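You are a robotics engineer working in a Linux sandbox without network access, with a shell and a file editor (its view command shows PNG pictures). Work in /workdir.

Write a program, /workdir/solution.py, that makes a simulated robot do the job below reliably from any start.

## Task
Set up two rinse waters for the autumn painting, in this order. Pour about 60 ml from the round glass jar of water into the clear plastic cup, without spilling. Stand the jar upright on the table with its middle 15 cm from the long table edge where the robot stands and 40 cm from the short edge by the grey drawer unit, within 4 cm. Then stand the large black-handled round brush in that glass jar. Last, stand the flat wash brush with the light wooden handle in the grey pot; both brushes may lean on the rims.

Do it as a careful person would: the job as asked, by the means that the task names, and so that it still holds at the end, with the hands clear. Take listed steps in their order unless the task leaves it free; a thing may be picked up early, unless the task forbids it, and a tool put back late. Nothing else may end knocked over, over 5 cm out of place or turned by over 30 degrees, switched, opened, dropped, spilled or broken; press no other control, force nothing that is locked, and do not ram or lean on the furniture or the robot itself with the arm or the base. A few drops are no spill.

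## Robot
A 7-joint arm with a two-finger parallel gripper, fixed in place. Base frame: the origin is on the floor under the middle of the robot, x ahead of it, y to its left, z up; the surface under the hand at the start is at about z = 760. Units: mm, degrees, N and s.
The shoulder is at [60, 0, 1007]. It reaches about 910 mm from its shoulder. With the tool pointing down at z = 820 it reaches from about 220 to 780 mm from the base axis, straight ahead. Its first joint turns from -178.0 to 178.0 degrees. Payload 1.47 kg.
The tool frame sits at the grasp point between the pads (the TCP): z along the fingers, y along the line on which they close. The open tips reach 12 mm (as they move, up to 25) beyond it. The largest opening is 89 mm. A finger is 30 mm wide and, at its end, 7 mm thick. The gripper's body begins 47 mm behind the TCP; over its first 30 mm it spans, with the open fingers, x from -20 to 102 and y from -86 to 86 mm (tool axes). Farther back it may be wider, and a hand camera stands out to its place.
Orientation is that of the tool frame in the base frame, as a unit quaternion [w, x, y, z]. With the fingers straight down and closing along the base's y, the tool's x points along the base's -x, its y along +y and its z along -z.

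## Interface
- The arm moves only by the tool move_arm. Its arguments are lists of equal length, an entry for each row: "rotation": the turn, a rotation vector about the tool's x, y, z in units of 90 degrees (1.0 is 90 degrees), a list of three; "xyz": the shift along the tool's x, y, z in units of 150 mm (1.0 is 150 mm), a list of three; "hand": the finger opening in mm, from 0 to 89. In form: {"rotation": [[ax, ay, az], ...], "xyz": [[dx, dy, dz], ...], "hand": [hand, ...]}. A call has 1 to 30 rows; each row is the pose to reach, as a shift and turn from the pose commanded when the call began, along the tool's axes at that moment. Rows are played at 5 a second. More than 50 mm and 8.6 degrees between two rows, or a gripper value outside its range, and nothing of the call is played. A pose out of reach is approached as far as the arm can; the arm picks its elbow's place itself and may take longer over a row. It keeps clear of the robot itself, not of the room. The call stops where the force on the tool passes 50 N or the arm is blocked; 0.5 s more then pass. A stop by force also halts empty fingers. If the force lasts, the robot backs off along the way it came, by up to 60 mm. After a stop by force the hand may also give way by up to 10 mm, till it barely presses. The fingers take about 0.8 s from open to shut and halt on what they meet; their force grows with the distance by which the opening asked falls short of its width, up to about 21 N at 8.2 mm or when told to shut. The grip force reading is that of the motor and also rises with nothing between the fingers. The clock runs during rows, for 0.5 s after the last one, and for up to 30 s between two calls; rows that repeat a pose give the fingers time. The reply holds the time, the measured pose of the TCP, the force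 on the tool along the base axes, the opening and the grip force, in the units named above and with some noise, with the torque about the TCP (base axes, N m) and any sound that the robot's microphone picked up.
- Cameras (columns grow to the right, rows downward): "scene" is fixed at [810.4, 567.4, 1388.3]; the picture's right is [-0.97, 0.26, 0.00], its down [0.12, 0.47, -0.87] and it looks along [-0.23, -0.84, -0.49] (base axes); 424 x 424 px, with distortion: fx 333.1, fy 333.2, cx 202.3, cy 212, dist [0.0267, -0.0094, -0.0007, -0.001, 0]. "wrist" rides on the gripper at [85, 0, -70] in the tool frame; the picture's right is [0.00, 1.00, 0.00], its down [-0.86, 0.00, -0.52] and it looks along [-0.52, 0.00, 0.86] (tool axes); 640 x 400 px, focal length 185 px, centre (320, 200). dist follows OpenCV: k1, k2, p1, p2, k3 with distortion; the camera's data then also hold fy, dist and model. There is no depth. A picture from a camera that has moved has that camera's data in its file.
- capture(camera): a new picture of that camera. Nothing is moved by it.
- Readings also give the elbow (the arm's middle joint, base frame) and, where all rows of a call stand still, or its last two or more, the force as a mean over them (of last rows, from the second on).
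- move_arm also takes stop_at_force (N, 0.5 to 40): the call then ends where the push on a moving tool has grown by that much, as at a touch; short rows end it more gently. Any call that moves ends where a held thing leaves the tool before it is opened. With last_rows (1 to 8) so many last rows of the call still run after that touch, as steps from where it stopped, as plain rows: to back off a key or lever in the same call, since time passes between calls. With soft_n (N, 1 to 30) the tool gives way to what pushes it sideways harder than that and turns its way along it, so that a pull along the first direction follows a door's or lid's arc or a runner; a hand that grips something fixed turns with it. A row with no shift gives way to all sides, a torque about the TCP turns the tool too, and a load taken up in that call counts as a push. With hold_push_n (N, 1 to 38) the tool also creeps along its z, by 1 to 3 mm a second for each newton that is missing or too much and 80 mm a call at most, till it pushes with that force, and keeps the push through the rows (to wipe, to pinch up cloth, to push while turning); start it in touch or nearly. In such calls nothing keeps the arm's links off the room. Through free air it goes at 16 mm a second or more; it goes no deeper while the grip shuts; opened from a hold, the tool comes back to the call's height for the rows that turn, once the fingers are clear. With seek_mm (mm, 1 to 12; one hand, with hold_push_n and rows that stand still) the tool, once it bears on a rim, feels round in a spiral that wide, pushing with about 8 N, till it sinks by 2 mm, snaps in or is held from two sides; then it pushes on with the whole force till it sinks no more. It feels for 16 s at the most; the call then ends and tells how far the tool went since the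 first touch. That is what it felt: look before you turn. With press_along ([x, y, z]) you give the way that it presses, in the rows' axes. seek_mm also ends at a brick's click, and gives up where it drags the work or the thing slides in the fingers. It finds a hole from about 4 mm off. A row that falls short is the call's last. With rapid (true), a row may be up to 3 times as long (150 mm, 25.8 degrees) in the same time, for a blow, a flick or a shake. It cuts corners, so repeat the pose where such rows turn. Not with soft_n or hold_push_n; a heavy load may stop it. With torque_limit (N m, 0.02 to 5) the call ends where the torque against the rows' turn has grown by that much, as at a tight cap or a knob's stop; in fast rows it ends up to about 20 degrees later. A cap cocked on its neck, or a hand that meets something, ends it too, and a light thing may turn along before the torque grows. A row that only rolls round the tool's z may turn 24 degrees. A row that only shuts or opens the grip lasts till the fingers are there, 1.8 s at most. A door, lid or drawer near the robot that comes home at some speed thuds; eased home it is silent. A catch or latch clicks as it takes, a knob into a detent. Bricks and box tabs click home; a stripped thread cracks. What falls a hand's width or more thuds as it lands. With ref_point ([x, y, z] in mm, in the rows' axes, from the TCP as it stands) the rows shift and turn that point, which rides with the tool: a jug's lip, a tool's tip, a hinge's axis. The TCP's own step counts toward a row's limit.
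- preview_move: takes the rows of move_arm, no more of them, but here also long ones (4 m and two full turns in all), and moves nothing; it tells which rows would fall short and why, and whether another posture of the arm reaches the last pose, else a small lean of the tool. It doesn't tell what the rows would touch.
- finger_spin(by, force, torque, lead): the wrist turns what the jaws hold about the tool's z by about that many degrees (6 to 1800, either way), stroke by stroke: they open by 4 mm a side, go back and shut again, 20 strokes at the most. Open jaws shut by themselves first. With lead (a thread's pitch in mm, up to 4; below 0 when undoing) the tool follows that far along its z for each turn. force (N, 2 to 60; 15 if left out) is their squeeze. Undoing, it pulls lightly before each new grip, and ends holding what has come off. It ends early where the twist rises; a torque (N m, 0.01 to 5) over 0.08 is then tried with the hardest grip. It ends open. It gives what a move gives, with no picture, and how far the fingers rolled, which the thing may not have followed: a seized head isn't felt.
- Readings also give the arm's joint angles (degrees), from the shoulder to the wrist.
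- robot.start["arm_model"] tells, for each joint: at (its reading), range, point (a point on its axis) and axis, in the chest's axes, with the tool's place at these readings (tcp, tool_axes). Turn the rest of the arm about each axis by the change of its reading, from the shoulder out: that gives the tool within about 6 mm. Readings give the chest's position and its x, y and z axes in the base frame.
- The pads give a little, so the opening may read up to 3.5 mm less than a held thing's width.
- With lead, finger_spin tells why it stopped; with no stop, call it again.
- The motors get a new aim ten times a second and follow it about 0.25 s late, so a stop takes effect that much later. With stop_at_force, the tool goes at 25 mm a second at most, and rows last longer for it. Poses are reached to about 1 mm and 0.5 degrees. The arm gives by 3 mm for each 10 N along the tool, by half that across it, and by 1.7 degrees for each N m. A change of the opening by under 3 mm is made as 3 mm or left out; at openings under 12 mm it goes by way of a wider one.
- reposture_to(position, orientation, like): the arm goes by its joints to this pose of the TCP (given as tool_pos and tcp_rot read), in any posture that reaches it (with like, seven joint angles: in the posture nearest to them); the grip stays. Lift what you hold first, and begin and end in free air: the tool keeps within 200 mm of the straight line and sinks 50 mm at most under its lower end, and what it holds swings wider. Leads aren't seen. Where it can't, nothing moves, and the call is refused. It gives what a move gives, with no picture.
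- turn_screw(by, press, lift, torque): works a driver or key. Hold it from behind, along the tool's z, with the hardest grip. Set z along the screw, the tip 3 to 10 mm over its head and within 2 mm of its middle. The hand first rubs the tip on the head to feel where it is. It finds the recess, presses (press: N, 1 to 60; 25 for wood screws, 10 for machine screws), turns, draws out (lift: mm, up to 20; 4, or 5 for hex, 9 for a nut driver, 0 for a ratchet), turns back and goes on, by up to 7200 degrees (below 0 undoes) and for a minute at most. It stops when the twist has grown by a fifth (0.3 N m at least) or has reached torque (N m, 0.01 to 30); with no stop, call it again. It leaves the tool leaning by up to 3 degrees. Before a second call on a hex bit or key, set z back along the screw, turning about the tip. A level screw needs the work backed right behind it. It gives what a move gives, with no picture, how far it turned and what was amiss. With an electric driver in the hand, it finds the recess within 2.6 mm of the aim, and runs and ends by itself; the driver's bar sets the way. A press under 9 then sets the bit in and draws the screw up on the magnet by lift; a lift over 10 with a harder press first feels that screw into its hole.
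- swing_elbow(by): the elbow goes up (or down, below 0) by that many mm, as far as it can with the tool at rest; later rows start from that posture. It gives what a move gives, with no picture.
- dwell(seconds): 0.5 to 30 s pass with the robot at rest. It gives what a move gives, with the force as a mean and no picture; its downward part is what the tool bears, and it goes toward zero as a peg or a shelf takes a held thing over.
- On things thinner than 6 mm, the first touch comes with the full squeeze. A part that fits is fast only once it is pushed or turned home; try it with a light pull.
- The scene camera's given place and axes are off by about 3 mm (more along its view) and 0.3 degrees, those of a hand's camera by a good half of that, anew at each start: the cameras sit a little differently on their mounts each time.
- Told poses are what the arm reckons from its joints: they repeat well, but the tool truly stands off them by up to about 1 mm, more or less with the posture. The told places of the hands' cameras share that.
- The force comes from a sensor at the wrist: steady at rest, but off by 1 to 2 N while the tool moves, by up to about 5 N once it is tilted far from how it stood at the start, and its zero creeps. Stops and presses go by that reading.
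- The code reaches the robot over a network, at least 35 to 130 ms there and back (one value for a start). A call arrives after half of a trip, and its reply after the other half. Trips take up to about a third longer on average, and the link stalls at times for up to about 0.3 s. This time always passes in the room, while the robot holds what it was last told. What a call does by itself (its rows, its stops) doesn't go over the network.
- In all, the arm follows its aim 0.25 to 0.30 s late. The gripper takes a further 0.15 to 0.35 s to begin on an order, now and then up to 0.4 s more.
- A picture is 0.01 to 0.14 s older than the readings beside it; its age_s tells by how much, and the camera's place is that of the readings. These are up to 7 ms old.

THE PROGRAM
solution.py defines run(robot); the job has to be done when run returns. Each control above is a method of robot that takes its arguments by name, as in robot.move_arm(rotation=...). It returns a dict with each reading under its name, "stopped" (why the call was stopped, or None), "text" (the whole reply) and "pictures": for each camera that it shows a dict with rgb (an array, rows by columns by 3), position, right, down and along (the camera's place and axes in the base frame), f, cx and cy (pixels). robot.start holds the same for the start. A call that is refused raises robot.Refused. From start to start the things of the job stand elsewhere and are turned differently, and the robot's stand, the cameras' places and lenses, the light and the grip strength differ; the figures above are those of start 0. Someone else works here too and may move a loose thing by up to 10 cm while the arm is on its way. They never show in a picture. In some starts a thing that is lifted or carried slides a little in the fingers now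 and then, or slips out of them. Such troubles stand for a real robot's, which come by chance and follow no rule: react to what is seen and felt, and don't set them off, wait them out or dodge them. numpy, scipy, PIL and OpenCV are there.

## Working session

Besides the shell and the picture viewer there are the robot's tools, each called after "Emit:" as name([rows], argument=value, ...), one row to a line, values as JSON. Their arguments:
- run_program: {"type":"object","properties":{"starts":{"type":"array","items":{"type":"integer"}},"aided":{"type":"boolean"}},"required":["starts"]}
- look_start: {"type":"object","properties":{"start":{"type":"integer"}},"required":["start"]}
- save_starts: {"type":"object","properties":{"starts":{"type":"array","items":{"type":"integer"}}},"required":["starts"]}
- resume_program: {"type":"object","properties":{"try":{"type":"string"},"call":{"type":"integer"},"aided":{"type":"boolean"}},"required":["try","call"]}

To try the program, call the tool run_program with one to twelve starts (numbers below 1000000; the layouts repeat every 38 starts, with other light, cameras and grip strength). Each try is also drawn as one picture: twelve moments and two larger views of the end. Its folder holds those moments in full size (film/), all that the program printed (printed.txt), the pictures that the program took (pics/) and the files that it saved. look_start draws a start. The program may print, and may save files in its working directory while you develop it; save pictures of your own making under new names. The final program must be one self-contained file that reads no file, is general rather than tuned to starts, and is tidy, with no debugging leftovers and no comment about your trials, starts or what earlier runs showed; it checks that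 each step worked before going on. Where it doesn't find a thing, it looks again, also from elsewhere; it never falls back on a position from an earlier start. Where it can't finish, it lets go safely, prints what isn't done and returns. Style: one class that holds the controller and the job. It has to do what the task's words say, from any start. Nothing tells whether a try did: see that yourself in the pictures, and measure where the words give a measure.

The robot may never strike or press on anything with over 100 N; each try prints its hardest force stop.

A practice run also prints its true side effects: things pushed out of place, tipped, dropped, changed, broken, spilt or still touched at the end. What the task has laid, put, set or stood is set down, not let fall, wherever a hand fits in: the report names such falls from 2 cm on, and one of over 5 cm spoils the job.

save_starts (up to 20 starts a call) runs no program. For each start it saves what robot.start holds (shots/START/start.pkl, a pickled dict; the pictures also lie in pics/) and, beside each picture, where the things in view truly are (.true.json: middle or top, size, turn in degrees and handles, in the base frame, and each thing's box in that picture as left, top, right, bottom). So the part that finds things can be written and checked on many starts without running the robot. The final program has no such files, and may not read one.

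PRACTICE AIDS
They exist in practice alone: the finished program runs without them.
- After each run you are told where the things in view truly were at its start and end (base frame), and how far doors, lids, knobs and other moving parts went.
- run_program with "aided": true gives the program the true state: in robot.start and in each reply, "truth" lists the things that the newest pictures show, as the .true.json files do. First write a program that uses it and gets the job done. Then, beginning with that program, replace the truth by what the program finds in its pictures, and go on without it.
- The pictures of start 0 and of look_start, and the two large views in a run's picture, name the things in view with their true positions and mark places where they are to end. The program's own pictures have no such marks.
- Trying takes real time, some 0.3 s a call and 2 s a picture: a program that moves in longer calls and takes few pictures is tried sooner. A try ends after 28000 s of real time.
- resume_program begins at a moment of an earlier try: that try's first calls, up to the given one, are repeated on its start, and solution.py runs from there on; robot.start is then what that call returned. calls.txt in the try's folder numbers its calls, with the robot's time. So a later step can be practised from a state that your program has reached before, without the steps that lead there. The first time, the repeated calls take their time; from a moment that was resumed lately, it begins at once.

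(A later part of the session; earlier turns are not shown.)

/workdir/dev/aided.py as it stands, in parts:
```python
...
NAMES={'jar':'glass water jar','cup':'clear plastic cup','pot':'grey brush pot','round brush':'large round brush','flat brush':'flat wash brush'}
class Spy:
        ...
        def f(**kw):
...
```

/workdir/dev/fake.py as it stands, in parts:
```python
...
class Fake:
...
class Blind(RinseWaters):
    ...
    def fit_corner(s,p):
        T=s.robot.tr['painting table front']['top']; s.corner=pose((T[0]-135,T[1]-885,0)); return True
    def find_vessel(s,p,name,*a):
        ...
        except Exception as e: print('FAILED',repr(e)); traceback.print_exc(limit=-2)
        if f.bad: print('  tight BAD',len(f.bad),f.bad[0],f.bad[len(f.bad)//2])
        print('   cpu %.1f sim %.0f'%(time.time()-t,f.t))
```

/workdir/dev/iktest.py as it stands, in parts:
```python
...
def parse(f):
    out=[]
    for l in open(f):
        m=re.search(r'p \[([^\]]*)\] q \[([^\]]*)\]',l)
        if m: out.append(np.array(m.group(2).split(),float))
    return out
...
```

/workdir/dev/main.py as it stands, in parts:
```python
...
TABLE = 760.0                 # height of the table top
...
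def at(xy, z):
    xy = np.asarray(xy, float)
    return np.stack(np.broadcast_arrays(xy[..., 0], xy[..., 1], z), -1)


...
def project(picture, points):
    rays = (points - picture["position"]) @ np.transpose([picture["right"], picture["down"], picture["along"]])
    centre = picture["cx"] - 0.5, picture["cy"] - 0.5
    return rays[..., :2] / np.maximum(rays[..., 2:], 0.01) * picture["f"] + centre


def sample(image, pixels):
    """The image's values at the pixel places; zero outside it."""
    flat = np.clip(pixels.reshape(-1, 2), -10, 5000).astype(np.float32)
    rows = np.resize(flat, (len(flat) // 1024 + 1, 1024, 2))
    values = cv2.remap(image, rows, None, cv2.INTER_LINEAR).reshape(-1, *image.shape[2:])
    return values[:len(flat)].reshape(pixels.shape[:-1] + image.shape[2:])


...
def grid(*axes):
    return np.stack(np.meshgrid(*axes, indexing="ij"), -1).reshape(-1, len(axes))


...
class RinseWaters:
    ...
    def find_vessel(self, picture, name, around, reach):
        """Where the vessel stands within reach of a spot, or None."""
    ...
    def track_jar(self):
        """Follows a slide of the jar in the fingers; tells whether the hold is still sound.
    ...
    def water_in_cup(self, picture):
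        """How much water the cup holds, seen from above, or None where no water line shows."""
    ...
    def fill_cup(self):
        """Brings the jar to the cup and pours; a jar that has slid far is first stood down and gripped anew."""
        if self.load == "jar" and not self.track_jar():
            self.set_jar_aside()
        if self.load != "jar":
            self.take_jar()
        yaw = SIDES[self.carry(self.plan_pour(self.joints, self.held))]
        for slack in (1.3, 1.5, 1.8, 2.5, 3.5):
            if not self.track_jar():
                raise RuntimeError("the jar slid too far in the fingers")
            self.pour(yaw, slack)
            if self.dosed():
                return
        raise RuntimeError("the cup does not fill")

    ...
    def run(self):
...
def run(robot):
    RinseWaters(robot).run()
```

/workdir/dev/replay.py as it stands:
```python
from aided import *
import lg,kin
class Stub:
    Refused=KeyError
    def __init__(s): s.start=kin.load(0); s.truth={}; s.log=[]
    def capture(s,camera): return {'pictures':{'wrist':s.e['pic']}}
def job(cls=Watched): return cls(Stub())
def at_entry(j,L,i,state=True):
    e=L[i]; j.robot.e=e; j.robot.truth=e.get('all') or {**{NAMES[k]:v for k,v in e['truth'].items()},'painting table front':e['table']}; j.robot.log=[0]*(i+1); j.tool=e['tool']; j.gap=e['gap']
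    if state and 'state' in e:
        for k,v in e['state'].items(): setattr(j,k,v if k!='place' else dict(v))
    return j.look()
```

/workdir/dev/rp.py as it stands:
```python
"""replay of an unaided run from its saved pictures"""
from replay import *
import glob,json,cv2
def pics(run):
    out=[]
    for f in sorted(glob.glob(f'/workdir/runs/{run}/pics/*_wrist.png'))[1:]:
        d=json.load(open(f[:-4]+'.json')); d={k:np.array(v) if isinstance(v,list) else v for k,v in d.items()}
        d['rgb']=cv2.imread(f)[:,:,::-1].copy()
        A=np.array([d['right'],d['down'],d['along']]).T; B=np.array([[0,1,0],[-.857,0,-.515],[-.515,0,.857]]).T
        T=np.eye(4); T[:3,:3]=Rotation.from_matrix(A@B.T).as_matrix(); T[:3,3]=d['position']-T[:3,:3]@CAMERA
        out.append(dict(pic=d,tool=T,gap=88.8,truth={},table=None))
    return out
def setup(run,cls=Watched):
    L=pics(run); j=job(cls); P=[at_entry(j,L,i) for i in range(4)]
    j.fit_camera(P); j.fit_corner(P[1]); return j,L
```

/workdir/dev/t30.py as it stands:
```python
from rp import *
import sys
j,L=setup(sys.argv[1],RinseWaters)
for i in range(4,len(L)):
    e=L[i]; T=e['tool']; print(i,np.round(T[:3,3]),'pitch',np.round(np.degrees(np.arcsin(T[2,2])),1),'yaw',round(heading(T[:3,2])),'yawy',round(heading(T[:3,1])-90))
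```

```bash
cd /workdir/dev; python3 - <<'EOF'
s=open('main.py').read()
def rep(a,b):
    global s
    assert s.count(a)==1,(a,s.count(a))
    s=s.replace(a,b)
rep('''        """Brings the jar to the cup and pours; a jar that has slid far is first stood down and gripped anew."""
        if self.load == "jar" and not self.track_jar():
''','''        """Brings the jar to the cup and pours; after a far slide or repeated setbacks it is first gripped anew."""
        if self.load == "jar" and (self.tries > 1 or not self.track_jar()):
''')
open('main.py','w').write(s)
EOF
cat allfake.sh summ.sh; grep -n "def truth" -A12 kin.py; (time python3 fake.py 31) 2>&1 | tail -20
```

```text
#!/bin/bash
export OMP_NUM_THREADS=1
python3 fake.py $(seq 0 2 37) > /tmp/fa.txt 2>&1 &
python3 fake.py $(seq 1 2 37) > /tmp/fb.txt 2>&1
wait
cat /tmp/fa.txt /tmp/fb.txt | awk -v L=$1 '/^start/{s=$2} /FAILED|Setback|Error|File|Not done|tight|REVERSED|lean 1[57]|cant -?(14|22)/{print s,$0} /carry/{if($4>L)print s,$0} /cpu/{c=c" "$2} END{print c}' | cut -c1-170
cat /tmp/fa.txt /tmp/fb.txt | awk -v L=$1 '/^start/{s=$2} /FAILED|setback|Error|File/{print s,$0} /prepare|carry/{if($4>L)print s,$0} /cpu/{c=c" "$2} END{print c}' | cut -c1-170
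41:def truth(s):
42-    th={}
43-    for c in ('scene','wrist'):
44-        for t in json.load(open(f'/workdir/shots/{s}/pics/000_{c}.true.json'))['things']: th[t['name']]=t
45-    return th
46-def loadpic(f):
47-    d=json.load(open(f.replace('.png','.json'))); d={k:(np.array(v) if isinstance(v,list) else v) for k,v in d.items()}
48-    d['rgb']=cv2.imread(f)[...,::-1].copy(); return d
49-def virtual(pic,target,half,n=500,up=(0,0,1)):
50-    """perspective view from the camera centre on a vertical plane through target; returns image; axes in mm"""
51-    t=np.array(target,float); d=t-pic['position']; d[2]=0; d=unit(d); r=np.cross(d,[0,0,1])
52-    g=(np.arange(n)+.5-n/2)*2*half/n
53-    P=t+g[None,:,None]*r-g[:,None,None]*np.array([0,0,1.])
start 31
  grasp pitch 28 held [ 35.7   0.  -13.9]
  carry fill_cup cost 87 -30
  carry set_jar_down cost 45 -105
Done, with about 60 ml in the cup.
   cpu 60.0 sim 145

real	1m0.870s
user	1m0.891s
sys	0m0.148s
```

```bash
cd /workdir/dev; time ./allfake.sh 55
```

```text
Still running in the background as job /tmp/bash_jobs.1000/218a520e04a3 (pid 8584).
```

```bash
cat /tmp/bash_jobs.1000/218a520e04a3/stdout /tmp/bash_jobs.1000/218a520e04a3/stderr
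```

```text
4   carry fill_cup cost 56 -105
6 Setback: the arm took another posture than planned
6   carry fill_cup cost 78 135
6   carry set_jar_down cost 69 75
22   brush flat brush REVERSED lean 5 cant -0
34   tight take_jar room 4
3   carry fill_cup cost 81 -30
7   brush flat brush REVERSED lean 5 cant -0
11   brush flat brush REVERSED lean 5 cant -0
13   brush flat brush REVERSED lean 11 cant 7
17   carry fill_cup cost 57 120
17   carry set_jar_down cost 72 75
19   carry fill_cup cost 82 90
19   carry set_jar_down cost 66 30
31   carry fill_cup cost 87 -30
 23.2 77.3 52.5 67.8 24.6 49.5 59.4 37.3 51.4 53.6 55.6 59.5 40.1 43.4 73.8 61.0 41.6 48.5 63.9 61.9 56.3 43.5 72.2 15.0 54.4 27.2 41.3 108.5 53.0 49.5 42.6 40.0 47.2 13.

real	16m35.400s
user	32m40.802s
sys	0m2.237s
```

```bash
cd /workdir/dev; cat > t33.py <<'EOF'
from fake import *
class Short(Blind):
    def stand_brush(s,name): pass
for k,dy in eval(sys.argv[1]):
    def jit(tr):
        T=tr['painting table front']['top']; c=list(tr[NAMES['cup']]['centre']); c[0]=max(T[0]-135+42,c[0]-70); c[1]+=dy; tr[NAMES['cup']]['centre']=c; print('start',k,'cup',c)
    t=time.time(); f=Fake(k,jit); f.job=Short(f)
    try: f.job.run()
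    except Exception as e: print('FAILED',repr(e)); traceback.print_exc(limit=-2)
    if f.bad: print('  tight BAD',len(f.bad),f.bad[0],f.bad[len(f.bad)//2])
    print('   cpu %.1f sim %.0f'%(time.time()-t,f.t),flush=True)
EOF
export OMP_NUM_THREADS=1; timeout 560 python3 t33.py "[(31,-100),(31,-50),(1,50),(3,-70),(6,-70)]" > /tmp/a.txt 2>&1 & timeout 560 python3 t33.py "[(12,90),(30,70),(10,0),(19,-50),(15,90)]" > /tmp/b.txt 2>&1; wait; cat /tmp/a.txt /tmp/b.txt
```

```text
start 31 cup [232.0, 44.0, 808.0]
  grasp pitch 28 held [ 35.7   0.  -13.9]
  carry fill_cup cost 69 -90
  carry set_jar_down cost 53 -105
Done, with about 60 ml in the cup.
   cpu 46.7 sim 75
start 31 cup [232.0, 94.0, 808.0]
  grasp pitch 28 held [ 35.7  -0.  -13.9]
  carry fill_cup cost 59 -45
  carry set_jar_down cost 50 -105
Done, with about 60 ml in the cup.
   cpu 47.7 sim 72
start 1 cup [232.0, 0.0, 808.0]
  grasp pitch 28 held [ 35.7  -0.  -13.9]
  carry fill_cup cost 83 -105
  carry set_jar_down cost 55 -105
Done, with about 60 ml in the cup.
   cpu 46.3 sim 69
start 3 cup [232.0, 60.0, 808.0]
  grasp pitch 28 held [ 35.7  -0.  -13.9]
  carry fill_cup cost 61 -75
  carry set_jar_down cost 45 -105
Done, with about 60 ml in the cup.
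   cpu 50.5 sim 69
start 6 cup [232.0, 70.0, 808.0]
  grasp pitch 28 held [ 35.7  -0.  -13.9]
  carry fill_cup cost inf False
Setback: no clear way was found for the jar
  carry fill_cup cost inf False
Setback: no clear way was found for the jar
  carry set_jar_down cost 28 -90
  grasp pitch 28 held [ 35.7   0.  -13.9]
  carry fill_cup cost 286 -75
  carry set_jar_down cost 72 150
Done, with about 60 ml in the cup.
   cpu 101.4 sim 116
start 12 cup [232.0, -52.0, 808.0]
  grasp pitch 28 held [ 35.7  -0.  -13.9]
  carry fill_cup cost 62 -105
  carry set_jar_down cost 40 -105
Done, with about 60 ml in the cup.
   cpu 54.4 sim 68
start 30 cup [232.0, -14.0, 808.0]
  grasp pitch 28 held [ 35.7   0.  -13.9]
  carry fill_cup cost inf False
Setback: no clear way was found for the jar
  carry fill_cup cost 81 -105
  carry set_jar_down cost 54 -105
Done, with about 60 ml in the cup.
   cpu 45.8 sim 77
start 10 cup [248.0, 10.0, 808.0]
  grasp pitch 28 held [ 35.7   0.  -13.9]
  carry fill_cup cost 67 -90
  carry set_jar_down cost 44 -105
Done, with about 60 ml in the cup.
   cpu 38.4 sim 77
start 19 cup [232.0, 29.0, 808.0]
  grasp pitch 20 held [ 36.1   0.  -12.1]
  carry fill_cup cost 96 -90
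Setback: the arm took another posture than planned
  carry fill_cup cost 94 -90
Setback: the arm took another posture than planned
  carry set_jar_down cost 39 -30
  grasp pitch 28 held [ 35.7   0.  -13.9]
  carry fill_cup cost inf False
Setback: no clear way was found for the jar
  carry set_jar_down cost 30 135
Setback: no clear way was found
  grasp pitch 28 held [ 35.7   0.  -13.9]
  carry fill_cup cost 96 105
  carry set_jar_down cost 67 30
Done, with about 60 ml in the cup.
   cpu 174.4 sim 152
start 15 cup [232.0, -85.0, 808.0]
  grasp pitch 28 held [ 35.7  -0.  -13.9]
  carry fill_cup cost 52 -105
  carry set_jar_down cost 38 -105
Done, with about 60 ml in the cup.
   cpu 47.6 sim 68
```

```bash
cd /workdir; cp dev/main.py solution.py; awk 'length>120' solution.py; python3 -c "import ast;ast.parse(open('solution.py').read())"
```

```text
(no output)
```

Emit:
run_program(starts=[681865,46923,59552,831649,845979,860308,874637,888967,903296,917590,931921,946252])

```text
start 681865: the program ran to its end; ended at 229 s after 113 calls; force stops 0; side effects: none; picture: runs/028_start681865/film.png
truly, at the start (base frame, mm): glass water jar middle [815.0, -125.0, 808.0], turned -46.0 degrees; clear plastic cup middle [230.0, 144.0, 808.0], turned 74.0 degrees; painting table front top [325.0, 280.0, 760.0], turned -90.0 degrees; large round brush middle [517.0, 125.0, 766.0], turned 82.0 degrees; flat wash brush middle [580.0, -450.0, 766.0], turned 86.0 degrees; grey brush pot middle [353.0, -340.0, 820.0], turned -4.0 degrees; colour swatch panel middle [520.0, -240.0, 762.0], turned -93.0 degrees
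truly, at the end (base frame, mm): glass water jar middle [341.0, -210.0, 808.0], turned -117.0 degrees; clear plastic cup middle [230.0, 144.0, 808.0], turned 74.0 degrees; painting table front top [325.0, 280.0, 760.0], turned -90.0 degrees; large round brush middle [317.0, -232.0, 866.0], turned 46.0 degrees; flat wash brush middle [367.0, -326.0, 854.0], turned 45.0 degrees; grey brush pot middle [353.0, -340.0, 820.0], turned -4.0 degrees; rigger brush middle [490.0, -450.0, 763.0], turned 88.0 degrees; colour swatch panel middle [520.0, -240.0, 762.0], turned -93.0 degrees; fine round brush middle [535.0, -450.0, 763.0], turned 93.0 degrees
truly, parts that move: water spray bottle trigger turns from 0 (shut) to 20 (open) degrees: -0 at the start, -0 to -0 on the way, -0 at the end; dial turns from 0 (shut) to 355 (open) degrees: 0 at the start, 0 to 0 on the way, 0 at the end; easel frame turns from 33 (shut) to 60 (open) degrees: 33.2 at the start, 33.2 to 33.2 on the way, 33.2 at the end; easel top clamp slides from 0 (shut) to 85 (open) mm: -0 at the start, -0 to -0 on the way, -0 at the end
Setback: the flat brush turned in the fingers
Done, with about 58 ml in the cup.

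start 46923: the program ran to its end; ended at 240 s after 120 calls; force stops 0; side effects: none; picture: runs/028_start46923/film.png
truly, at the start (base frame, mm): glass water jar middle [815.0, -125.0, 808.0], turned -46.0 degrees; clear plastic cup middle [230.0, 144.0, 808.0], turned 74.0 degrees; painting table front top [325.0, 280.0, 760.0], turned -90.0 degrees; large round brush middle [517.0, 125.0, 766.0], turned 82.0 degrees; flat wash brush middle [580.0, -450.0, 766.0], turned 86.0 degrees; grey brush pot middle [353.0, -340.0, 820.0], turned -4.0 degrees
truly, at the end (base frame, mm): glass water jar middle [343.0, -210.0, 808.0], turned -116.0 degrees; clear plastic cup middle [230.0, 144.0, 808.0], turned 74.0 degrees; painting table front top [325.0, 280.0, 760.0], turned -90.0 degrees; large round brush middle [320.0, -232.0, 866.0], turned 44.0 degrees; flat wash brush middle [334.0, -350.0, 854.0], turned -149.0 degrees; grey brush pot middle [352.0, -341.0, 820.0], turned -4.0 degrees; rigger brush middle [490.0, -450.0, 763.0], turned 88.0 degrees; colour swatch panel middle [520.0, -240.0, 762.0], turned -93.0 degrees
truly, parts that move: water spray bottle trigger turns from 0 (shut) to 20 (open) degrees: -0 at the start, -0 to -0 on the way, -0 at the end; dial turns from 0 (shut) to 355 (open) degrees: 0 at the start, 0 to 0 on the way, 0 at the end; easel frame turns from 33 (shut) to 60 (open) degrees: 33.2 at the start, 33.2 to 33.2 on the way, 33.2 at the end; easel top clamp slides from 0 (shut) to 85 (open) mm: -0 at the start, -0 to -0 on the way, -0 at the end; easel prop turns from 0 (shut) to -30 (open) degrees: 0.2 at the start, 0.2 to 0.2 on the way, 0.2 at the end
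Done, with about 60 ml in the cup.

start 59552: the program ran to its end; ended at 233 s after 120 calls; force stops 0; side effects: none; picture: runs/028_start59552/film.png
truly, at the start (base frame, mm): glass water jar middle [906.0, 79.0, 808.0], turned 134.0 degrees; clear plastic cup middle [254.0, 140.0, 808.0], turned -4.0 degrees; painting table front top [325.0, 480.0, 760.0], turned -90.0 degrees; large round brush middle [517.0, 325.0, 766.0], turned 82.0 degrees; flat wash brush middle [585.0, -321.0, 766.0], turned 80.0 degrees; grey brush pot middle [356.0, -293.0, 820.0], turned -161.0 degrees
truly, at the end (base frame, mm): glass water jar middle [338.0, -11.0, 808.0], turned -81.0 degrees; clear plastic cup middle [254.0, 140.0, 808.0], turned -4.0 degrees; painting table front top [325.0, 480.0, 760.0], turned -90.0 degrees; large round brush middle [322.0, -38.0, 866.0], turned 61.0 degrees; flat wash brush middle [366.0, -275.0, 854.0], turned 59.0 degrees; grey brush pot middle [356.0, -293.0, 820.0], turned -161.0 degrees; rigger brush middle [490.0, -250.0, 763.0], turned 88.0 degrees; fine round brush middle [535.0, -250.0, 763.0], turned 93.0 degrees
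truly, parts that move: water spray bottle trigger turns from 0 (shut) to 20 (open) degrees: -0 at the start, -0 to -0 on the way, -0 at the end; easel frame turns from 33 (shut) to 60 (open) degrees: 33.2 at the start, 33.2 to 33.2 on the way, 33.2 at the end; easel top clamp slides from 0 (shut) to 85 (open) mm: -0 at the start, -0 to -0 on the way, -0 at the end; dial turns from 0 (shut) to 355 (open) degrees: 0 at the start, 0 to 0 on the way, 0 at the end
Setback: the round brush is not where it was
Done, with about 60 ml in the cup.

start 831649: the program ran to its end; ended at 329 s after 161 calls; force stops 0; side effects: none; picture: runs/028_start831649/film.png
truly, at the start (base frame, mm): glass water jar middle [750.0, -14.0, 808.0], turned 14.0 degrees; clear plastic cup middle [277.0, 79.0, 808.0], turned -95.0 degrees; painting table front top [325.0, 380.0, 760.0], turned -90.0 degrees; large round brush middle [517.0, 225.0, 766.0], turned 82.0 degrees; flat wash brush middle [603.0, -409.0, 766.0], turned -102.0 degrees; grey brush pot middle [286.0, -311.0, 820.0], turned -149.0 degrees
truly, at the end (base frame, mm): glass water jar middle [340.0, -109.0, 808.0], turned 69.0 degrees; clear plastic cup middle [277.0, 79.0, 808.0], turned -95.0 degrees; painting table front top [325.0, 380.0, 760.0], turned -90.0 degrees; large round brush middle [318.0, -132.0, 865.0], turned 46.0 degrees; flat wash brush middle [269.0, -321.0, 854.0], turned -151.0 degrees; grey brush pot middle [286.0, -311.0, 820.0], turned -149.0 degrees
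truly, parts that move: water spray bottle trigger turns from 0 (shut) to 20 (open) degrees: -0 at the start, -0 to -0 on the way, -0 at the end; easel frame turns from 33 (shut) to 60 (open) degrees: 33.2 at the start, 33.2 to 33.2 on the way, 33.2 at the end; dial turns from 0 (shut) to 355 (open) degrees: 0 at the start, 0 to 0 on the way, 0 at the end
Setback: the jar slid too far in the fingers
Setback: the jar did not come to stand on the table
Done, with about 61 ml in the cup.

start 845979: the program ran to its end; ended at 227 s after 117 calls; force stops 0; side effects: none; picture: runs/028_start845979/film.png
truly, at the start (base frame, mm): glass water jar middle [943.0, 20.0, 808.0], turned -38.0 degrees; clear plastic cup middle [248.0, -101.0, 808.0], turned -18.0 degrees; painting table front top [325.0, 180.0, 760.0], turned -90.0 degrees; large round brush middle [517.0, 25.0, 766.0], turned 82.0 degrees; flat wash brush middle [603.0, -462.0, 766.0], turned 92.0 degrees; grey brush pot middle [316.0, -486.0, 820.0], turned -174.0 degrees; autumn painting middle [648.0, 297.0, 898.0], turned -90.0 degrees; easel frame middle [654.0, 284.0, 887.0], turned to 33.2 degrees (shut 33.0, open 60.0); grey drawing board middle [678.0, 351.0, 908.0], turned -90.0 degrees; easel top clamp middle [806.0, 282.0, 1006.0], slid to -0.0 (shut 0.0, open 85.0); table easel middle [680.0, 275.0, 784.0], turned -90.0 degrees; easel prop middle [764.0, 282.0, 820.0], turned to 0.2 degrees (shut 0.0, open -30.0)
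truly, at the end (base frame, mm): glass water jar middle [337.0, -313.0, 808.0], turned -144.0 degrees; clear plastic cup middle [248.0, -101.0, 808.0], turned -18.0 degrees; painting table front top [325.0, 180.0, 760.0], turned -90.0 degrees; large round brush middle [307.0, -320.0, 865.0], turned 14.0 degrees; flat wash brush middle [301.0, -501.0, 854.0], turned -135.0 degrees; grey brush pot middle [315.0, -487.0, 820.0], turned -175.0 degrees; rigger brush middle [490.0, -550.0, 763.0], turned 88.0 degrees
truly, parts that move: easel frame turns from 33 (shut) to 60 (open) degrees: 33.2 at the start, 33.2 to 33.2 on the way, 33.2 at the end; easel top clamp slides from 0 (shut) to 85 (open) mm: -0 at the start, -0 to -0 on the way, -0 at the end; easel prop turns from 0 (shut) to -30 (open) degrees: 0.2 at the start, 0.2 to 0.2 on the way, 0.2 at the end; water spray bottle trigger turns from 0 (shut) to 20 (open) degrees: -0 at the start, -0 to -0 on the way, -0 at the end; dial turns from 0 (shut) to 355 (open) degrees: 0 at the start, 0 to 0 on the way, 0 at the end
Setback: the round brush is not where it was
Done, with about 59 ml in the cup.

start 860308: the program ran to its end; ended at 199 s after 104 calls; force stops 0; side effects: none; picture: runs/028_start860308/film.png
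truly, at the start (base frame, mm): glass water jar middle [802.0, -158.0, 808.0], turned 44.0 degrees; clear plastic cup middle [366.0, 185.0, 808.0], turned -152.0 degrees; painting table front top [375.0, 230.0, 760.0], turned -90.0 degrees; large round brush middle [567.0, 75.0, 766.0], turned 82.0 degrees; flat wash brush middle [630.0, -500.0, 766.0], turned 86.0 degrees; grey brush pot middle [295.0, -524.0, 820.0], turned -78.0 degrees
truly, at the end (base frame, mm): glass water jar middle [389.0, -255.0, 808.0], turned 75.0 degrees; clear plastic cup middle [366.0, 185.0, 808.0], turned -152.0 degrees; painting table front top [375.0, 230.0, 760.0], turned -90.0 degrees; large round brush middle [368.0, -278.0, 865.0], turned 48.0 degrees; flat wash brush middle [315.0, -525.0, 854.0], turned 0.0 degrees; grey brush pot middle [295.0, -524.0, 820.0], turned -78.0 degrees
truly, parts that move: water spray bottle trigger turns from 0 (shut) to 20 (open) degrees: -0 at the start, -0 to -0 on the way, -0 at the end; easel frame turns from 33 (shut) to 60 (open) degrees: 33.2 at the start, 33.2 to 33.2 on the way, 33.2 at the end; dial turns from 0 (shut) to 355 (open) degrees: 0 at the start, 0 to 0 on the way, 0 at the end
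Done, with about 62 ml in the cup.

start 874637: the program ran to its end; ended at 177 s after 106 calls; force stops 0; side effects: none; picture: runs/028_start874637/film.png
truly, at the start (base frame, mm): glass water jar middle [918.0, -8.0, 808.0], turned 152.0 degrees; clear plastic cup middle [372.0, -168.0, 808.0], turned -131.0 degrees; painting table front top [325.0, 180.0, 760.0], turned -90.0 degrees; large round brush middle [517.0, 25.0, 766.0], turned 82.0 degrees; flat wash brush middle [603.0, -568.0, 766.0], turned 95.0 degrees; grey brush pot middle [368.0, -581.0, 820.0], turned 110.0 degrees
truly, at the end (base frame, mm): glass water jar middle [341.0, -308.0, 808.0], turned 164.0 degrees; clear plastic cup middle [372.0, -168.0, 808.0], turned -131.0 degrees; painting table front top [325.0, 180.0, 760.0], turned -90.0 degrees; large round brush middle [317.0, -329.0, 866.0], turned 44.0 degrees; flat wash brush middle [388.0, -582.0, 854.0], turned 1.0 degrees; grey brush pot middle [368.0, -581.0, 820.0], turned 110.0 degrees; rigger brush middle [490.0, -550.0, 763.0], turned 88.0 degrees; fine round brush middle [535.0, -550.0, 763.0], turned 93.0 degrees
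truly, parts that move: easel top clamp slides from 0 (shut) to 85 (open) mm: -0 at the start, -0 to -0 on the way, -0 at the end; easel frame turns from 33 (shut) to 60 (open) degrees: 33.2 at the start, 33.2 to 33.2 on the way, 33.2 at the end; easel prop turns from 0 (shut) to -30 (open) degrees: 0.2 at the start, 0.2 to 0.2 on the way, 0.2 at the end; water spray bottle trigger turns from 0 (shut) to 20 (open) degrees: -0 at the start, -0 to -0 on the way, -0 at the end; dial turns from 0 (shut) to 355 (open) degrees: 0 at the start, 0 to 0 on the way, 0 at the end
Done, with about 59 ml in the cup.

start 888967: the program ran to its end; ended at 209 s after 109 calls; force stops 0; side effects: none; picture: runs/028_start888967/film.png
truly, at the start (base frame, mm): glass water jar middle [771.0, -171.0, 808.0], turned 94.0 degrees; clear plastic cup middle [379.0, -113.0, 808.0], turned -173.0 degrees; painting table front top [325.0, 230.0, 760.0], turned -90.0 degrees; large round brush middle [517.0, 75.0, 766.0], turned 82.0 degrees; flat wash brush middle [580.0, -500.0, 766.0], turned 86.0 degrees; grey brush pot middle [373.0, -571.0, 820.0], turned 161.0 degrees; mixing tray middle [682.0, 47.0, 771.0], turned -91.0 degrees
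truly, at the end (base frame, mm): glass water jar middle [340.0, -266.0, 808.0], turned -51.0 degrees; clear plastic cup middle [379.0, -113.0, 808.0], turned -173.0 degrees; painting table front top [325.0, 230.0, 760.0], turned -90.0 degrees; large round brush middle [319.0, -290.0, 865.0], turned 48.0 degrees; flat wash brush middle [393.0, -571.0, 854.0], turned 1.0 degrees; grey brush pot middle [373.0, -571.0, 820.0], turned 161.0 degrees; rigger brush middle [490.0, -500.0, 763.0], turned 88.0 degrees; fine round brush middle [535.0, -500.0, 763.0], turned 93.0 degrees
truly, parts that move: water spray bottle trigger turns from 0 (shut) to 20 (open) degrees: -0 at the start, -0 to -0 on the way, -0 at the end; easel frame turns from 33 (shut) to 60 (open) degrees: 33.2 at the start, 33.2 to 33.2 on the way, 33.2 at the end; easel top clamp slides from 0 (shut) to 85 (open) mm: -0 at the start, -0 to -0 on the way, -0 at the end; dial turns from 0 (shut) to 355 (open) degrees: 0 at the start, 0 to 0 on the way, 0 at the end
Setback: the arm fell short of its aim
Done, with about 59 ml in the cup.

start 903296: the program ran to its end; ended at 215 s after 110 calls; force stops 0; side effects: none; picture: runs/028_start903296/film.png
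truly, at the start (base frame, mm): glass water jar middle [830.0, -231.0, 808.0], turned -166.0 degrees; clear plastic cup middle [335.0, 77.0, 808.0], turned 20.0 degrees; painting table front top [325.0, 180.0, 760.0], turned -90.0 degrees; large round brush middle [517.0, 25.0, 766.0], turned 82.0 degrees; flat wash brush middle [605.0, -594.0, 766.0], turned 90.0 degrees; grey brush pot middle [238.0, -497.0, 820.0], turned -78.0 degrees; colour swatch panel middle [520.0, -340.0, 762.0], turned -93.0 degrees
truly, at the end (base frame, mm): glass water jar middle [338.0, -311.0, 808.0], turned 102.0 degrees; clear plastic cup middle [335.0, 77.0, 808.0], turned 20.0 degrees; painting table front top [325.0, 180.0, 760.0], turned -90.0 degrees; large round brush middle [317.0, -334.0, 865.0], turned 46.0 degrees; flat wash brush middle [257.0, -489.0, 854.0], turned 28.0 degrees; grey brush pot middle [238.0, -497.0, 820.0], turned -78.0 degrees
truly, parts that move: water spray bottle trigger turns from 0 (shut) to 20 (open) degrees: -0 at the start, -0 to -0 on the way, -0 at the end; easel frame turns from 33 (shut) to 60 (open) degrees: 33.2 at the start, 33.2 to 33.2 on the way, 33.2 at the end; easel top clamp slides from 0 (shut) to 85 (open) mm: -0 at the start, -0 to -0 on the way, -0 at the end; easel prop turns from 0 (shut) to -30 (open) degrees: 0.2 at the start, 0.2 to 0.2 on the way, 0.2 at the end; dial turns from 0 (shut) to 355 (open) degrees: 0 at the start, 0 to 0 on the way, 0 at the end
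Done, with about 63 ml in the cup.

start 917590: the program ran to its end; ended at 214 s after 107 calls; force stops 0; side effects: none; picture: runs/028_start917590/film.png
truly, at the start (base frame, mm): glass water jar middle [742.0, -187.0, 808.0], turned -79.0 degrees; clear plastic cup middle [263.0, -94.0, 808.0], turned 163.0 degrees; painting table front top [325.0, 180.0, 760.0], turned -90.0 degrees; large round brush middle [517.0, 25.0, 766.0], turned 82.0 degrees; flat wash brush middle [580.0, -550.0, 766.0], turned 86.0 degrees; grey brush pot middle [392.0, -618.0, 820.0], turned 138.0 degrees; rigger brush middle [490.0, -550.0, 763.0], turned 88.0 degrees
truly, at the end (base frame, mm): glass water jar middle [341.0, -311.0, 808.0], turned 173.0 degrees; clear plastic cup middle [263.0, -94.0, 808.0], turned 163.0 degrees; painting table front top [325.0, 180.0, 760.0], turned -90.0 degrees; large round brush middle [313.0, -326.0, 866.0], turned 29.0 degrees; flat wash brush middle [412.0, -618.0, 854.0], turned 0.0 degrees; grey brush pot middle [392.0, -618.0, 820.0], turned 138.0 degrees; rigger brush middle [490.0, -550.0, 763.0], turned 88.0 degrees; fine round brush middle [535.0, -550.0, 763.0], turned 93.0 degrees; water spray bottle trigger middle [709.0, -601.0, 940.0], turned to -0.0 degrees (shut 0.0, open 20.0)
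truly, parts that move: water spray bottle trigger turns from 0 (shut) to 20 (open) degrees: -0 at the start, -0 to -0 on the way, -0 at the end; easel frame turns from 33 (shut) to 60 (open) degrees: 33.2 at the start, 33.2 to 33.2 on the way, 33.2 at the end; easel top clamp slides from 0 (shut) to 85 (open) mm: -0 at the start, -0 to -0 on the way, -0 at the end; dial turns from 0 (shut) to 355 (open) degrees: 0 at the start, 0 to 0 on the way, 0 at the end
Done, with about 58 ml in the cup.

start 931921: the program ran to its end; ended at 185 s after 107 calls; force stops 0; side effects: none; picture: runs/028_start931921/film.png
truly, at the start (base frame, mm): glass water jar middle [944.0, -21.0, 808.0], turned -166.0 degrees; clear plastic cup middle [351.0, -147.0, 808.0], turned 122.0 degrees; painting table front top [325.0, 80.0, 760.0], turned -90.0 degrees; large round brush middle [517.0, -75.0, 766.0], turned 82.0 degrees; flat wash brush middle [580.0, -650.0, 766.0], turned 86.0 degrees; grey brush pot middle [325.0, -689.0, 820.0], turned -67.0 degrees; colour swatch panel middle [520.0, -440.0, 762.0], turned -93.0 degrees
truly, at the end (base frame, mm): glass water jar middle [343.0, -413.0, 808.0], turned -177.0 degrees; clear plastic cup middle [351.0, -147.0, 808.0], turned 122.0 degrees; painting table front top [325.0, 80.0, 760.0], turned -90.0 degrees; large round brush middle [321.0, -436.0, 866.0], turned 45.0 degrees; flat wash brush middle [345.0, -690.0, 854.0], turned 0.0 degrees; grey brush pot middle [325.0, -689.0, 820.0], turned -67.0 degrees; rigger brush middle [490.0, -650.0, 763.0], turned 88.0 degrees
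truly, parts that move: easel top clamp slides from 0 (shut) to 85 (open) mm: -0 at the start, -0 to -0 on the way, -0 at the end; easel frame turns from 33 (shut) to 60 (open) degrees: 33.2 at the start, 33.2 to 33.2 on the way, 33.2 at the end; easel prop turns from 0 (shut) to -30 (open) degrees: 0.2 at the start, 0.2 to 0.2 on the way, 0.2 at the end; water spray bottle trigger turns from 0 (shut) to 20 (open) degrees: -0 at the start, -0 to -0 on the way, -0 at the end; dial turns from 0 (shut) to 355 (open) degrees: 0 at the start, 0 to 0 on the way, 0 at the end
Done, with about 61 ml in the cup.

start 946252: the program ran to its end; ended at 225 s after 105 calls; force stops 0; side effects: none; picture: runs/028_start946252/film.png
truly, at the start (base frame, mm): glass water jar middle [929.0, -89.0, 808.0], turned 60.0 degrees; clear plastic cup middle [366.0, 65.0, 808.0], turned 59.0 degrees; painting table front top [325.0, 180.0, 760.0], turned -90.0 degrees; large round brush middle [517.0, 25.0, 766.0], turned 82.0 degrees; flat wash brush middle [566.0, -575.0, 766.0], turned 89.0 degrees; grey brush pot middle [338.0, -551.0, 820.0], turned -77.0 degrees
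truly, at the end (base frame, mm): glass water jar middle [338.0, -308.0, 808.0], turned 126.0 degrees; clear plastic cup middle [366.0, 65.0, 808.0], turned 59.0 degrees; painting table front top [325.0, 180.0, 760.0], turned -90.0 degrees; large round brush middle [317.0, -331.0, 865.0], turned 48.0 degrees; flat wash brush middle [358.0, -552.0, 854.0], turned 0.0 degrees; grey brush pot middle [338.0, -551.0, 820.0], turned -77.0 degrees; rigger brush middle [490.0, -550.0, 763.0], turned 88.0 degrees; fine round brush middle [535.0, -550.0, 763.0], turned 93.0 degrees
truly, parts that move: easel top clamp slides from 0 (shut) to 85 (open) mm: -0 at the start, -0 to -0 on the way, -0 at the end; easel frame turns from 33 (shut) to 60 (open) degrees: 33.2 at the start, 33.2 to 33.2 on the way, 33.2 at the end; easel prop turns from 0 (shut) to -30 (open) degrees: 0.2 at the start, 0.2 to 0.2 on the way, 0.2 at the end; water spray bottle trigger turns from 0 (shut) to 20 (open) degrees: -0 at the start, -0 to -0 on the way, -0 at the end; dial turns from 0 (shut) to 355 (open) degrees: 0 at the start, 0 to 0 on the way, 0 at the end
Done, with about 57 ml in the cup.
```

```bash
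cd /workdir/dev; cat > t34.py <<'EOF'
from rp import *
import os,sys
R=sys.argv[1]; cups=eval(sys.argv[2]); ims=[]; ends=[]
for n,c in cups.items():
    run=f'{R}_start{n}'
    j,L=setup(run,RinseWaters); out=[]; last=0
    for i in range(8,min(len(L),40)):
        e=L[i]; p=e['pic']
        if np.linalg.norm(p['position'][:2]-c)<50 and p['position'][2]<1120:
            e['gap']=85; p=at_entry(j,L,i); j.place['cup']=np.array(c,float); s=j.find_vessel(p,'cup',j.place['cup'],10)
            if s is None: continue
            j.place['cup']=s; w=j.water_in_cup(p); out.append((i,None if w is None else round(float(w))))
            if w and w>53 and not last: last=i
    print(run,out,flush=True); best=None
    for e in L[last+1:]:
        p=e['pic']; px=project(p,at(c,TABLE)); d=np.linalg.norm(p['position']-at(c,TABLE))
        if 40<px[0]<600 and 30<px[1]<215 and p['position'][2]>980 and e['tool'][2,2]<-.7 and (best is None or d<best[0]): best=d,p
    g=grid(np.arange(150,-150,-1.),np.arange(150,-150,-1.)); p=best[1] if best else L[last]['pic']
    im=sample(p['rgb'],project(p,at(g+c,TABLE))).reshape(300,300,3)[:,:,::-1].copy()
    cv2.putText(im,str(n),(5,15),0,.5,(0,0,255),1); ims.append(im)
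    im=cv2.imread(sorted(glob.glob(f'/workdir/runs/{run}/film/*.png'))[-1]); im=cv2.resize(im,(400,400)) if im.shape[0]==im.shape[1] else cv2.resize(im[:, :im.shape[0]],(400,400))
    cv2.putText(im,str(n),(5,15),0,.5,(0,0,255),1); ends.append(im)
for f,I in (('m',ims),('m2',ends)):
    while len(I)%4: I.append(0*I[0])
    cv2.imwrite(f'/workdir/{f}.png',np.vstack([np.hstack(I[k:k+4]) for k in range(0,len(I),4)]))
EOF
python3 t34.py 028 "{681865:(230,144),46923:(230,144),59552:(254,140),831649:(277,79),845979:(248,-101),860308:(366,185),874637:(372,-168),888967:(379,-113),903296:(335,77),917590:(263,-94),931921:(351,-147),946252:(366,65)}"; python3 t30.py 028_start831649 | head -32;  python3 t30.py 028_start888967; cut -c1-60 ../runs/028_start888967/calls.txt | tr '\n' ';'
```

```text
028_start681865 [(10, None), (11, None), (12, 44), (13, 62)]
028_start46923 [(11, None), (13, 39), (14, 54), (17, 53), (18, 50), (19, 61)]
028_start59552 [(11, None), (12, None), (13, 47), (14, 61)]
028_start831649 [(11, None), (12, None), (13, 32), (24, 36), (25, 33), (26, 52), (27, 61)]
028_start845979 [(10, 0), (11, 0), (13, 60)]
028_start860308 [(10, None), (11, None), (12, 44), (13, 62)]
028_start874637 [(10, None), (11, None), (12, 44), (13, 60)]
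028_start888967 [(10, 0), (11, 2), (12, 43), (13, 59)]
028_start903296 [(11, None), (12, None), (13, 48), (14, 63)]
028_start917590 [(10, None), (11, None), (12, 41), (13, 60)]
028_start931921 [(10, None), (11, None), (12, 41), (13, 61)]
028_start946252 [(10, None), (12, 45), (13, 60)]
4 [ 634.   44. 1062.] pitch -49.5 yaw 0 yawy -180
5 [643. -48. 912.] pitch -28.5 yaw 17 yawy -163
6 [696. -32. 871.] pitch -28.0 yaw 17 yawy -163
7 [745. -17. 840.] pitch -28.2 yaw 16 yawy -163
8 [745. -17. 818.] pitch -28.0 yaw 16 yawy -163
9 [251. 124. 950.] pitch -28.1 yaw -60 yawy -240
10 [251. 124. 950.] pitch -28.1 yaw -60 yawy -240
11 [244. 133. 967.] pitch -77.7 yaw -60 yawy -240
12 [245. 132. 917.] pitch -77.7 yaw -60 yawy -240
13 [245. 132. 917.] pitch -77.8 yaw -60 yawy -240
14 [249. 125. 958.] pitch -27.5 yaw -60 yawy -240
15 [249. 125. 959.] pitch -27.6 yaw -60 yawy -240
16 [248. 127. 972.] pitch -33.7 yaw -60 yawy -240
17 [386. 232. 972.] pitch -33.9 yaw 135 yawy -45
18 [ 265.  236. 1077.] pitch -67.1 yaw 0 yawy -180
19 [371. 285. 910.] pitch -27.8 yaw -84 yawy -264
20 [377. 292. 871.] pitch -28.4 yaw -84 yawy -264
21 [383. 242. 840.] pitch -27.9 yaw -84 yawy -264
22 [382. 241. 817.] pitch -27.9 yaw -84 yawy -264
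23 [250. 125. 950.] pitch -28.0 yaw -60 yawy -240
24 [242. 138. 963.] pitch -78.0 yaw -60 yawy -240
25 [242. 138. 912.] pitch -78.3 yaw -60 yawy -240
26 [243. 138. 912.] pitch -77.9 yaw -61 yawy -240
27 [242. 137. 912.] pitch -77.9 yaw -58 yawy -240
28 [ 342. -106.  956.] pitch -27.9 yaw -135 yawy 45
29 [ 343. -108.  956.] pitch -28.0 yaw -150 yawy 30
30 [ 343. -108.  956.] pitch -28.0 yaw -150 yawy 30
31 [400. -75. 990.] pitch -28.7 yaw -150 yawy 30
32 [ 383.  190. 1028.] pitch -67.0 yaw 0 yawy -180
33 [509. 170. 910.] pitch -89.8 yaw -61 yawy -98
34 [509. 169. 816.] pitch -89.7 yaw -35 yawy -99
35 [ 414. -128. 1029.] pitch -62.0 yaw -120 yawy -120
4 [ 634. -104. 1064.] pitch -49.2 yaw 0 yawy -180
5 [ 659. -163.  911.] pitch -28.6 yaw -5 yawy -185
6 [ 716. -165.  871.] pitch -28.1 yaw -4 yawy -185
7 [ 766. -171.  841.] pitch -28.1 yaw -5 yawy -185
8 [ 766. -169.  818.] pitch -28.1 yaw -5 yawy -185
9 [408. -66. 952.] pitch -28.1 yaw -120 yawy 60
10 [416. -53. 962.] pitch -77.6 yaw -120 yawy 60
11 [414. -52. 912.] pitch -78.1 yaw -120 yawy 60
12 [414. -52. 913.] pitch -78.3 yaw -121 yawy 60
13 [414. -52. 912.] pitch -78.0 yaw -119 yawy 60
14 [ 344. -261.  956.] pitch -28.1 yaw -150 yawy 30
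15 [ 397. -231.  987.] pitch -28.3 yaw -150 yawy 30
16 [ 435.  132. 1028.] pitch -66.9 yaw -60 yawy -240
17 [507.  20. 912.] pitch -89.7 yaw -88 yawy -98
18 [509.  21. 816.] pitch -89.7 yaw -87 yawy -98
19 [ 409. -302. 1029.] pitch -61.7 yaw -134 yawy -135
20 [ 404. -306. 1031.] pitch -72.1 yaw -136 yawy -135
21 [ 312. -291. 1053.] pitch -27.2 yaw -135 yawy -135
22 [ 307. -298.  942.] pitch -37.4 yaw -135 yawy -135
23 [ 245. -265. 1106.] pitch -72.1 yaw -1 yawy -180
24 [ 302. -493. 1061.] pitch -49.4 yaw 0 yawy -180
25 [ 566. -419.  914.] pitch -85.0 yaw -95 yawy 85
26 [ 584. -430.  817.] pitch -85.0 yaw -95 yawy 86
27 [ 343. -497. 1051.] pitch -66.6 yaw -1 yawy 0
28 [ 423. -572. 1059.] pitch -28.0 yaw 0 yawy 0
29 [ 418. -572.  928.] pitch -38.5 yaw 0 yawy 0
30 [ 282. -572. 1106.] pitch -72.2 yaw 0 yawy -180
1 0.1 s capture;2 4.5 s reposture_to;3 4.6 s capture;4 8.0 s move_arm;5 8.0 s capture;6 10.7 s move_arm;7 10.7 s capture;8 15.1 s move_arm;9 15.2 s capture;10 47.1 s reposture_to;11 48.5 s move_arm;12 48.5 s capture;13 49.8 s move_arm;14 49.9 s capture;15 51.4 s move_arm;16 51.4 s capture;17 52.3 s move_arm;18 54.0 s move_arm;19 55.2 s move_arm;20 56.4 s move_arm;21 58.3 s move_arm;22 58.3 s capture;23 60.0 s move_arm;24 65.7 s move_arm;25 72.3 s move_arm;26 73.1 s move_arm;27 73.1 s capture;28 76.5 s move_arm;29 76.5 s capture;30 78.4 s move_arm;31 78.4 s capture;32 79.7 s move_arm;33 84.7 s move_arm;34 85.5 s move_arm;35 85.5 s capture;36 86.8 s move_arm;37 91.9 s move_arm;38 92.8 s move_arm;39 92.9 s capture;40 96.6 s move_arm;41 98.3 s move_arm;42 100.9 s move_arm;43 102.9 s move_arm;44 102.9 s capture;45 104.9 s move_arm;46 107.8 s move_arm;47 109.0 s move_arm;48 110.5 s move_arm;49 111.7 s move_arm;50 111.7 s capture;51 113.0 s move_arm;52 115.9 s reposture_to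;53 116.0 s capture;54 117.9 s move_arm;55 119.6 s move_arm;56 124.7 s move_arm;57 126.1 s move_arm;58 126.1 s capture;59 127.7 s move_arm;60 127.7 s capture;61 129.1 s move_arm;62 130.8 s move_arm;63 132.1 s move_arm;64 133.1 s move_arm;65 134.2 s move_arm;66 137.1 s move_arm;67 139.8 s move_arm;68 139.9 s capture;69 141.7 s move_arm;70 141.7 s capture;71 144.2 s move_arm;72 144.3 s capture;73 146.6 s move_arm;74 146.6 s capture;75 148.7 s move_arm;76 150.0 s move_arm;77 151.4 s move_arm;78 152.6 s move_arm;79 154.2 s move_arm;80 157.3 s move_arm;81 157.4 s capture;82 160.1 s move_arm;83 160.1 s capture;84 162.9 s move_arm;85 166.3 s reposture_to;86 168.7 s move_arm;87 168.7 s capture;88 170.8 s move_arm;89 170.8 s capture;90 173.0 s move_arm;91 174.9 s move_arm;92 176.1 s move_arm;93 177.2 s move_arm;94 178.3 s move_arm;95 181.4 s move_arm;96 184.9 s move_arm;97 185.0 s capture;98 187.5 s move_arm;99 187.5 s capture;100 190.2 s move_arm;101 190.3 s capture;102 191.8 s move_arm;103 193.2 s move_arm;104 194.6 s move_arm;105 196.2 s move_arm;106 197.7 s move_arm;107 202.5 s move_arm;108 209.3 s reposture_to;109 209.3 s capture;
```

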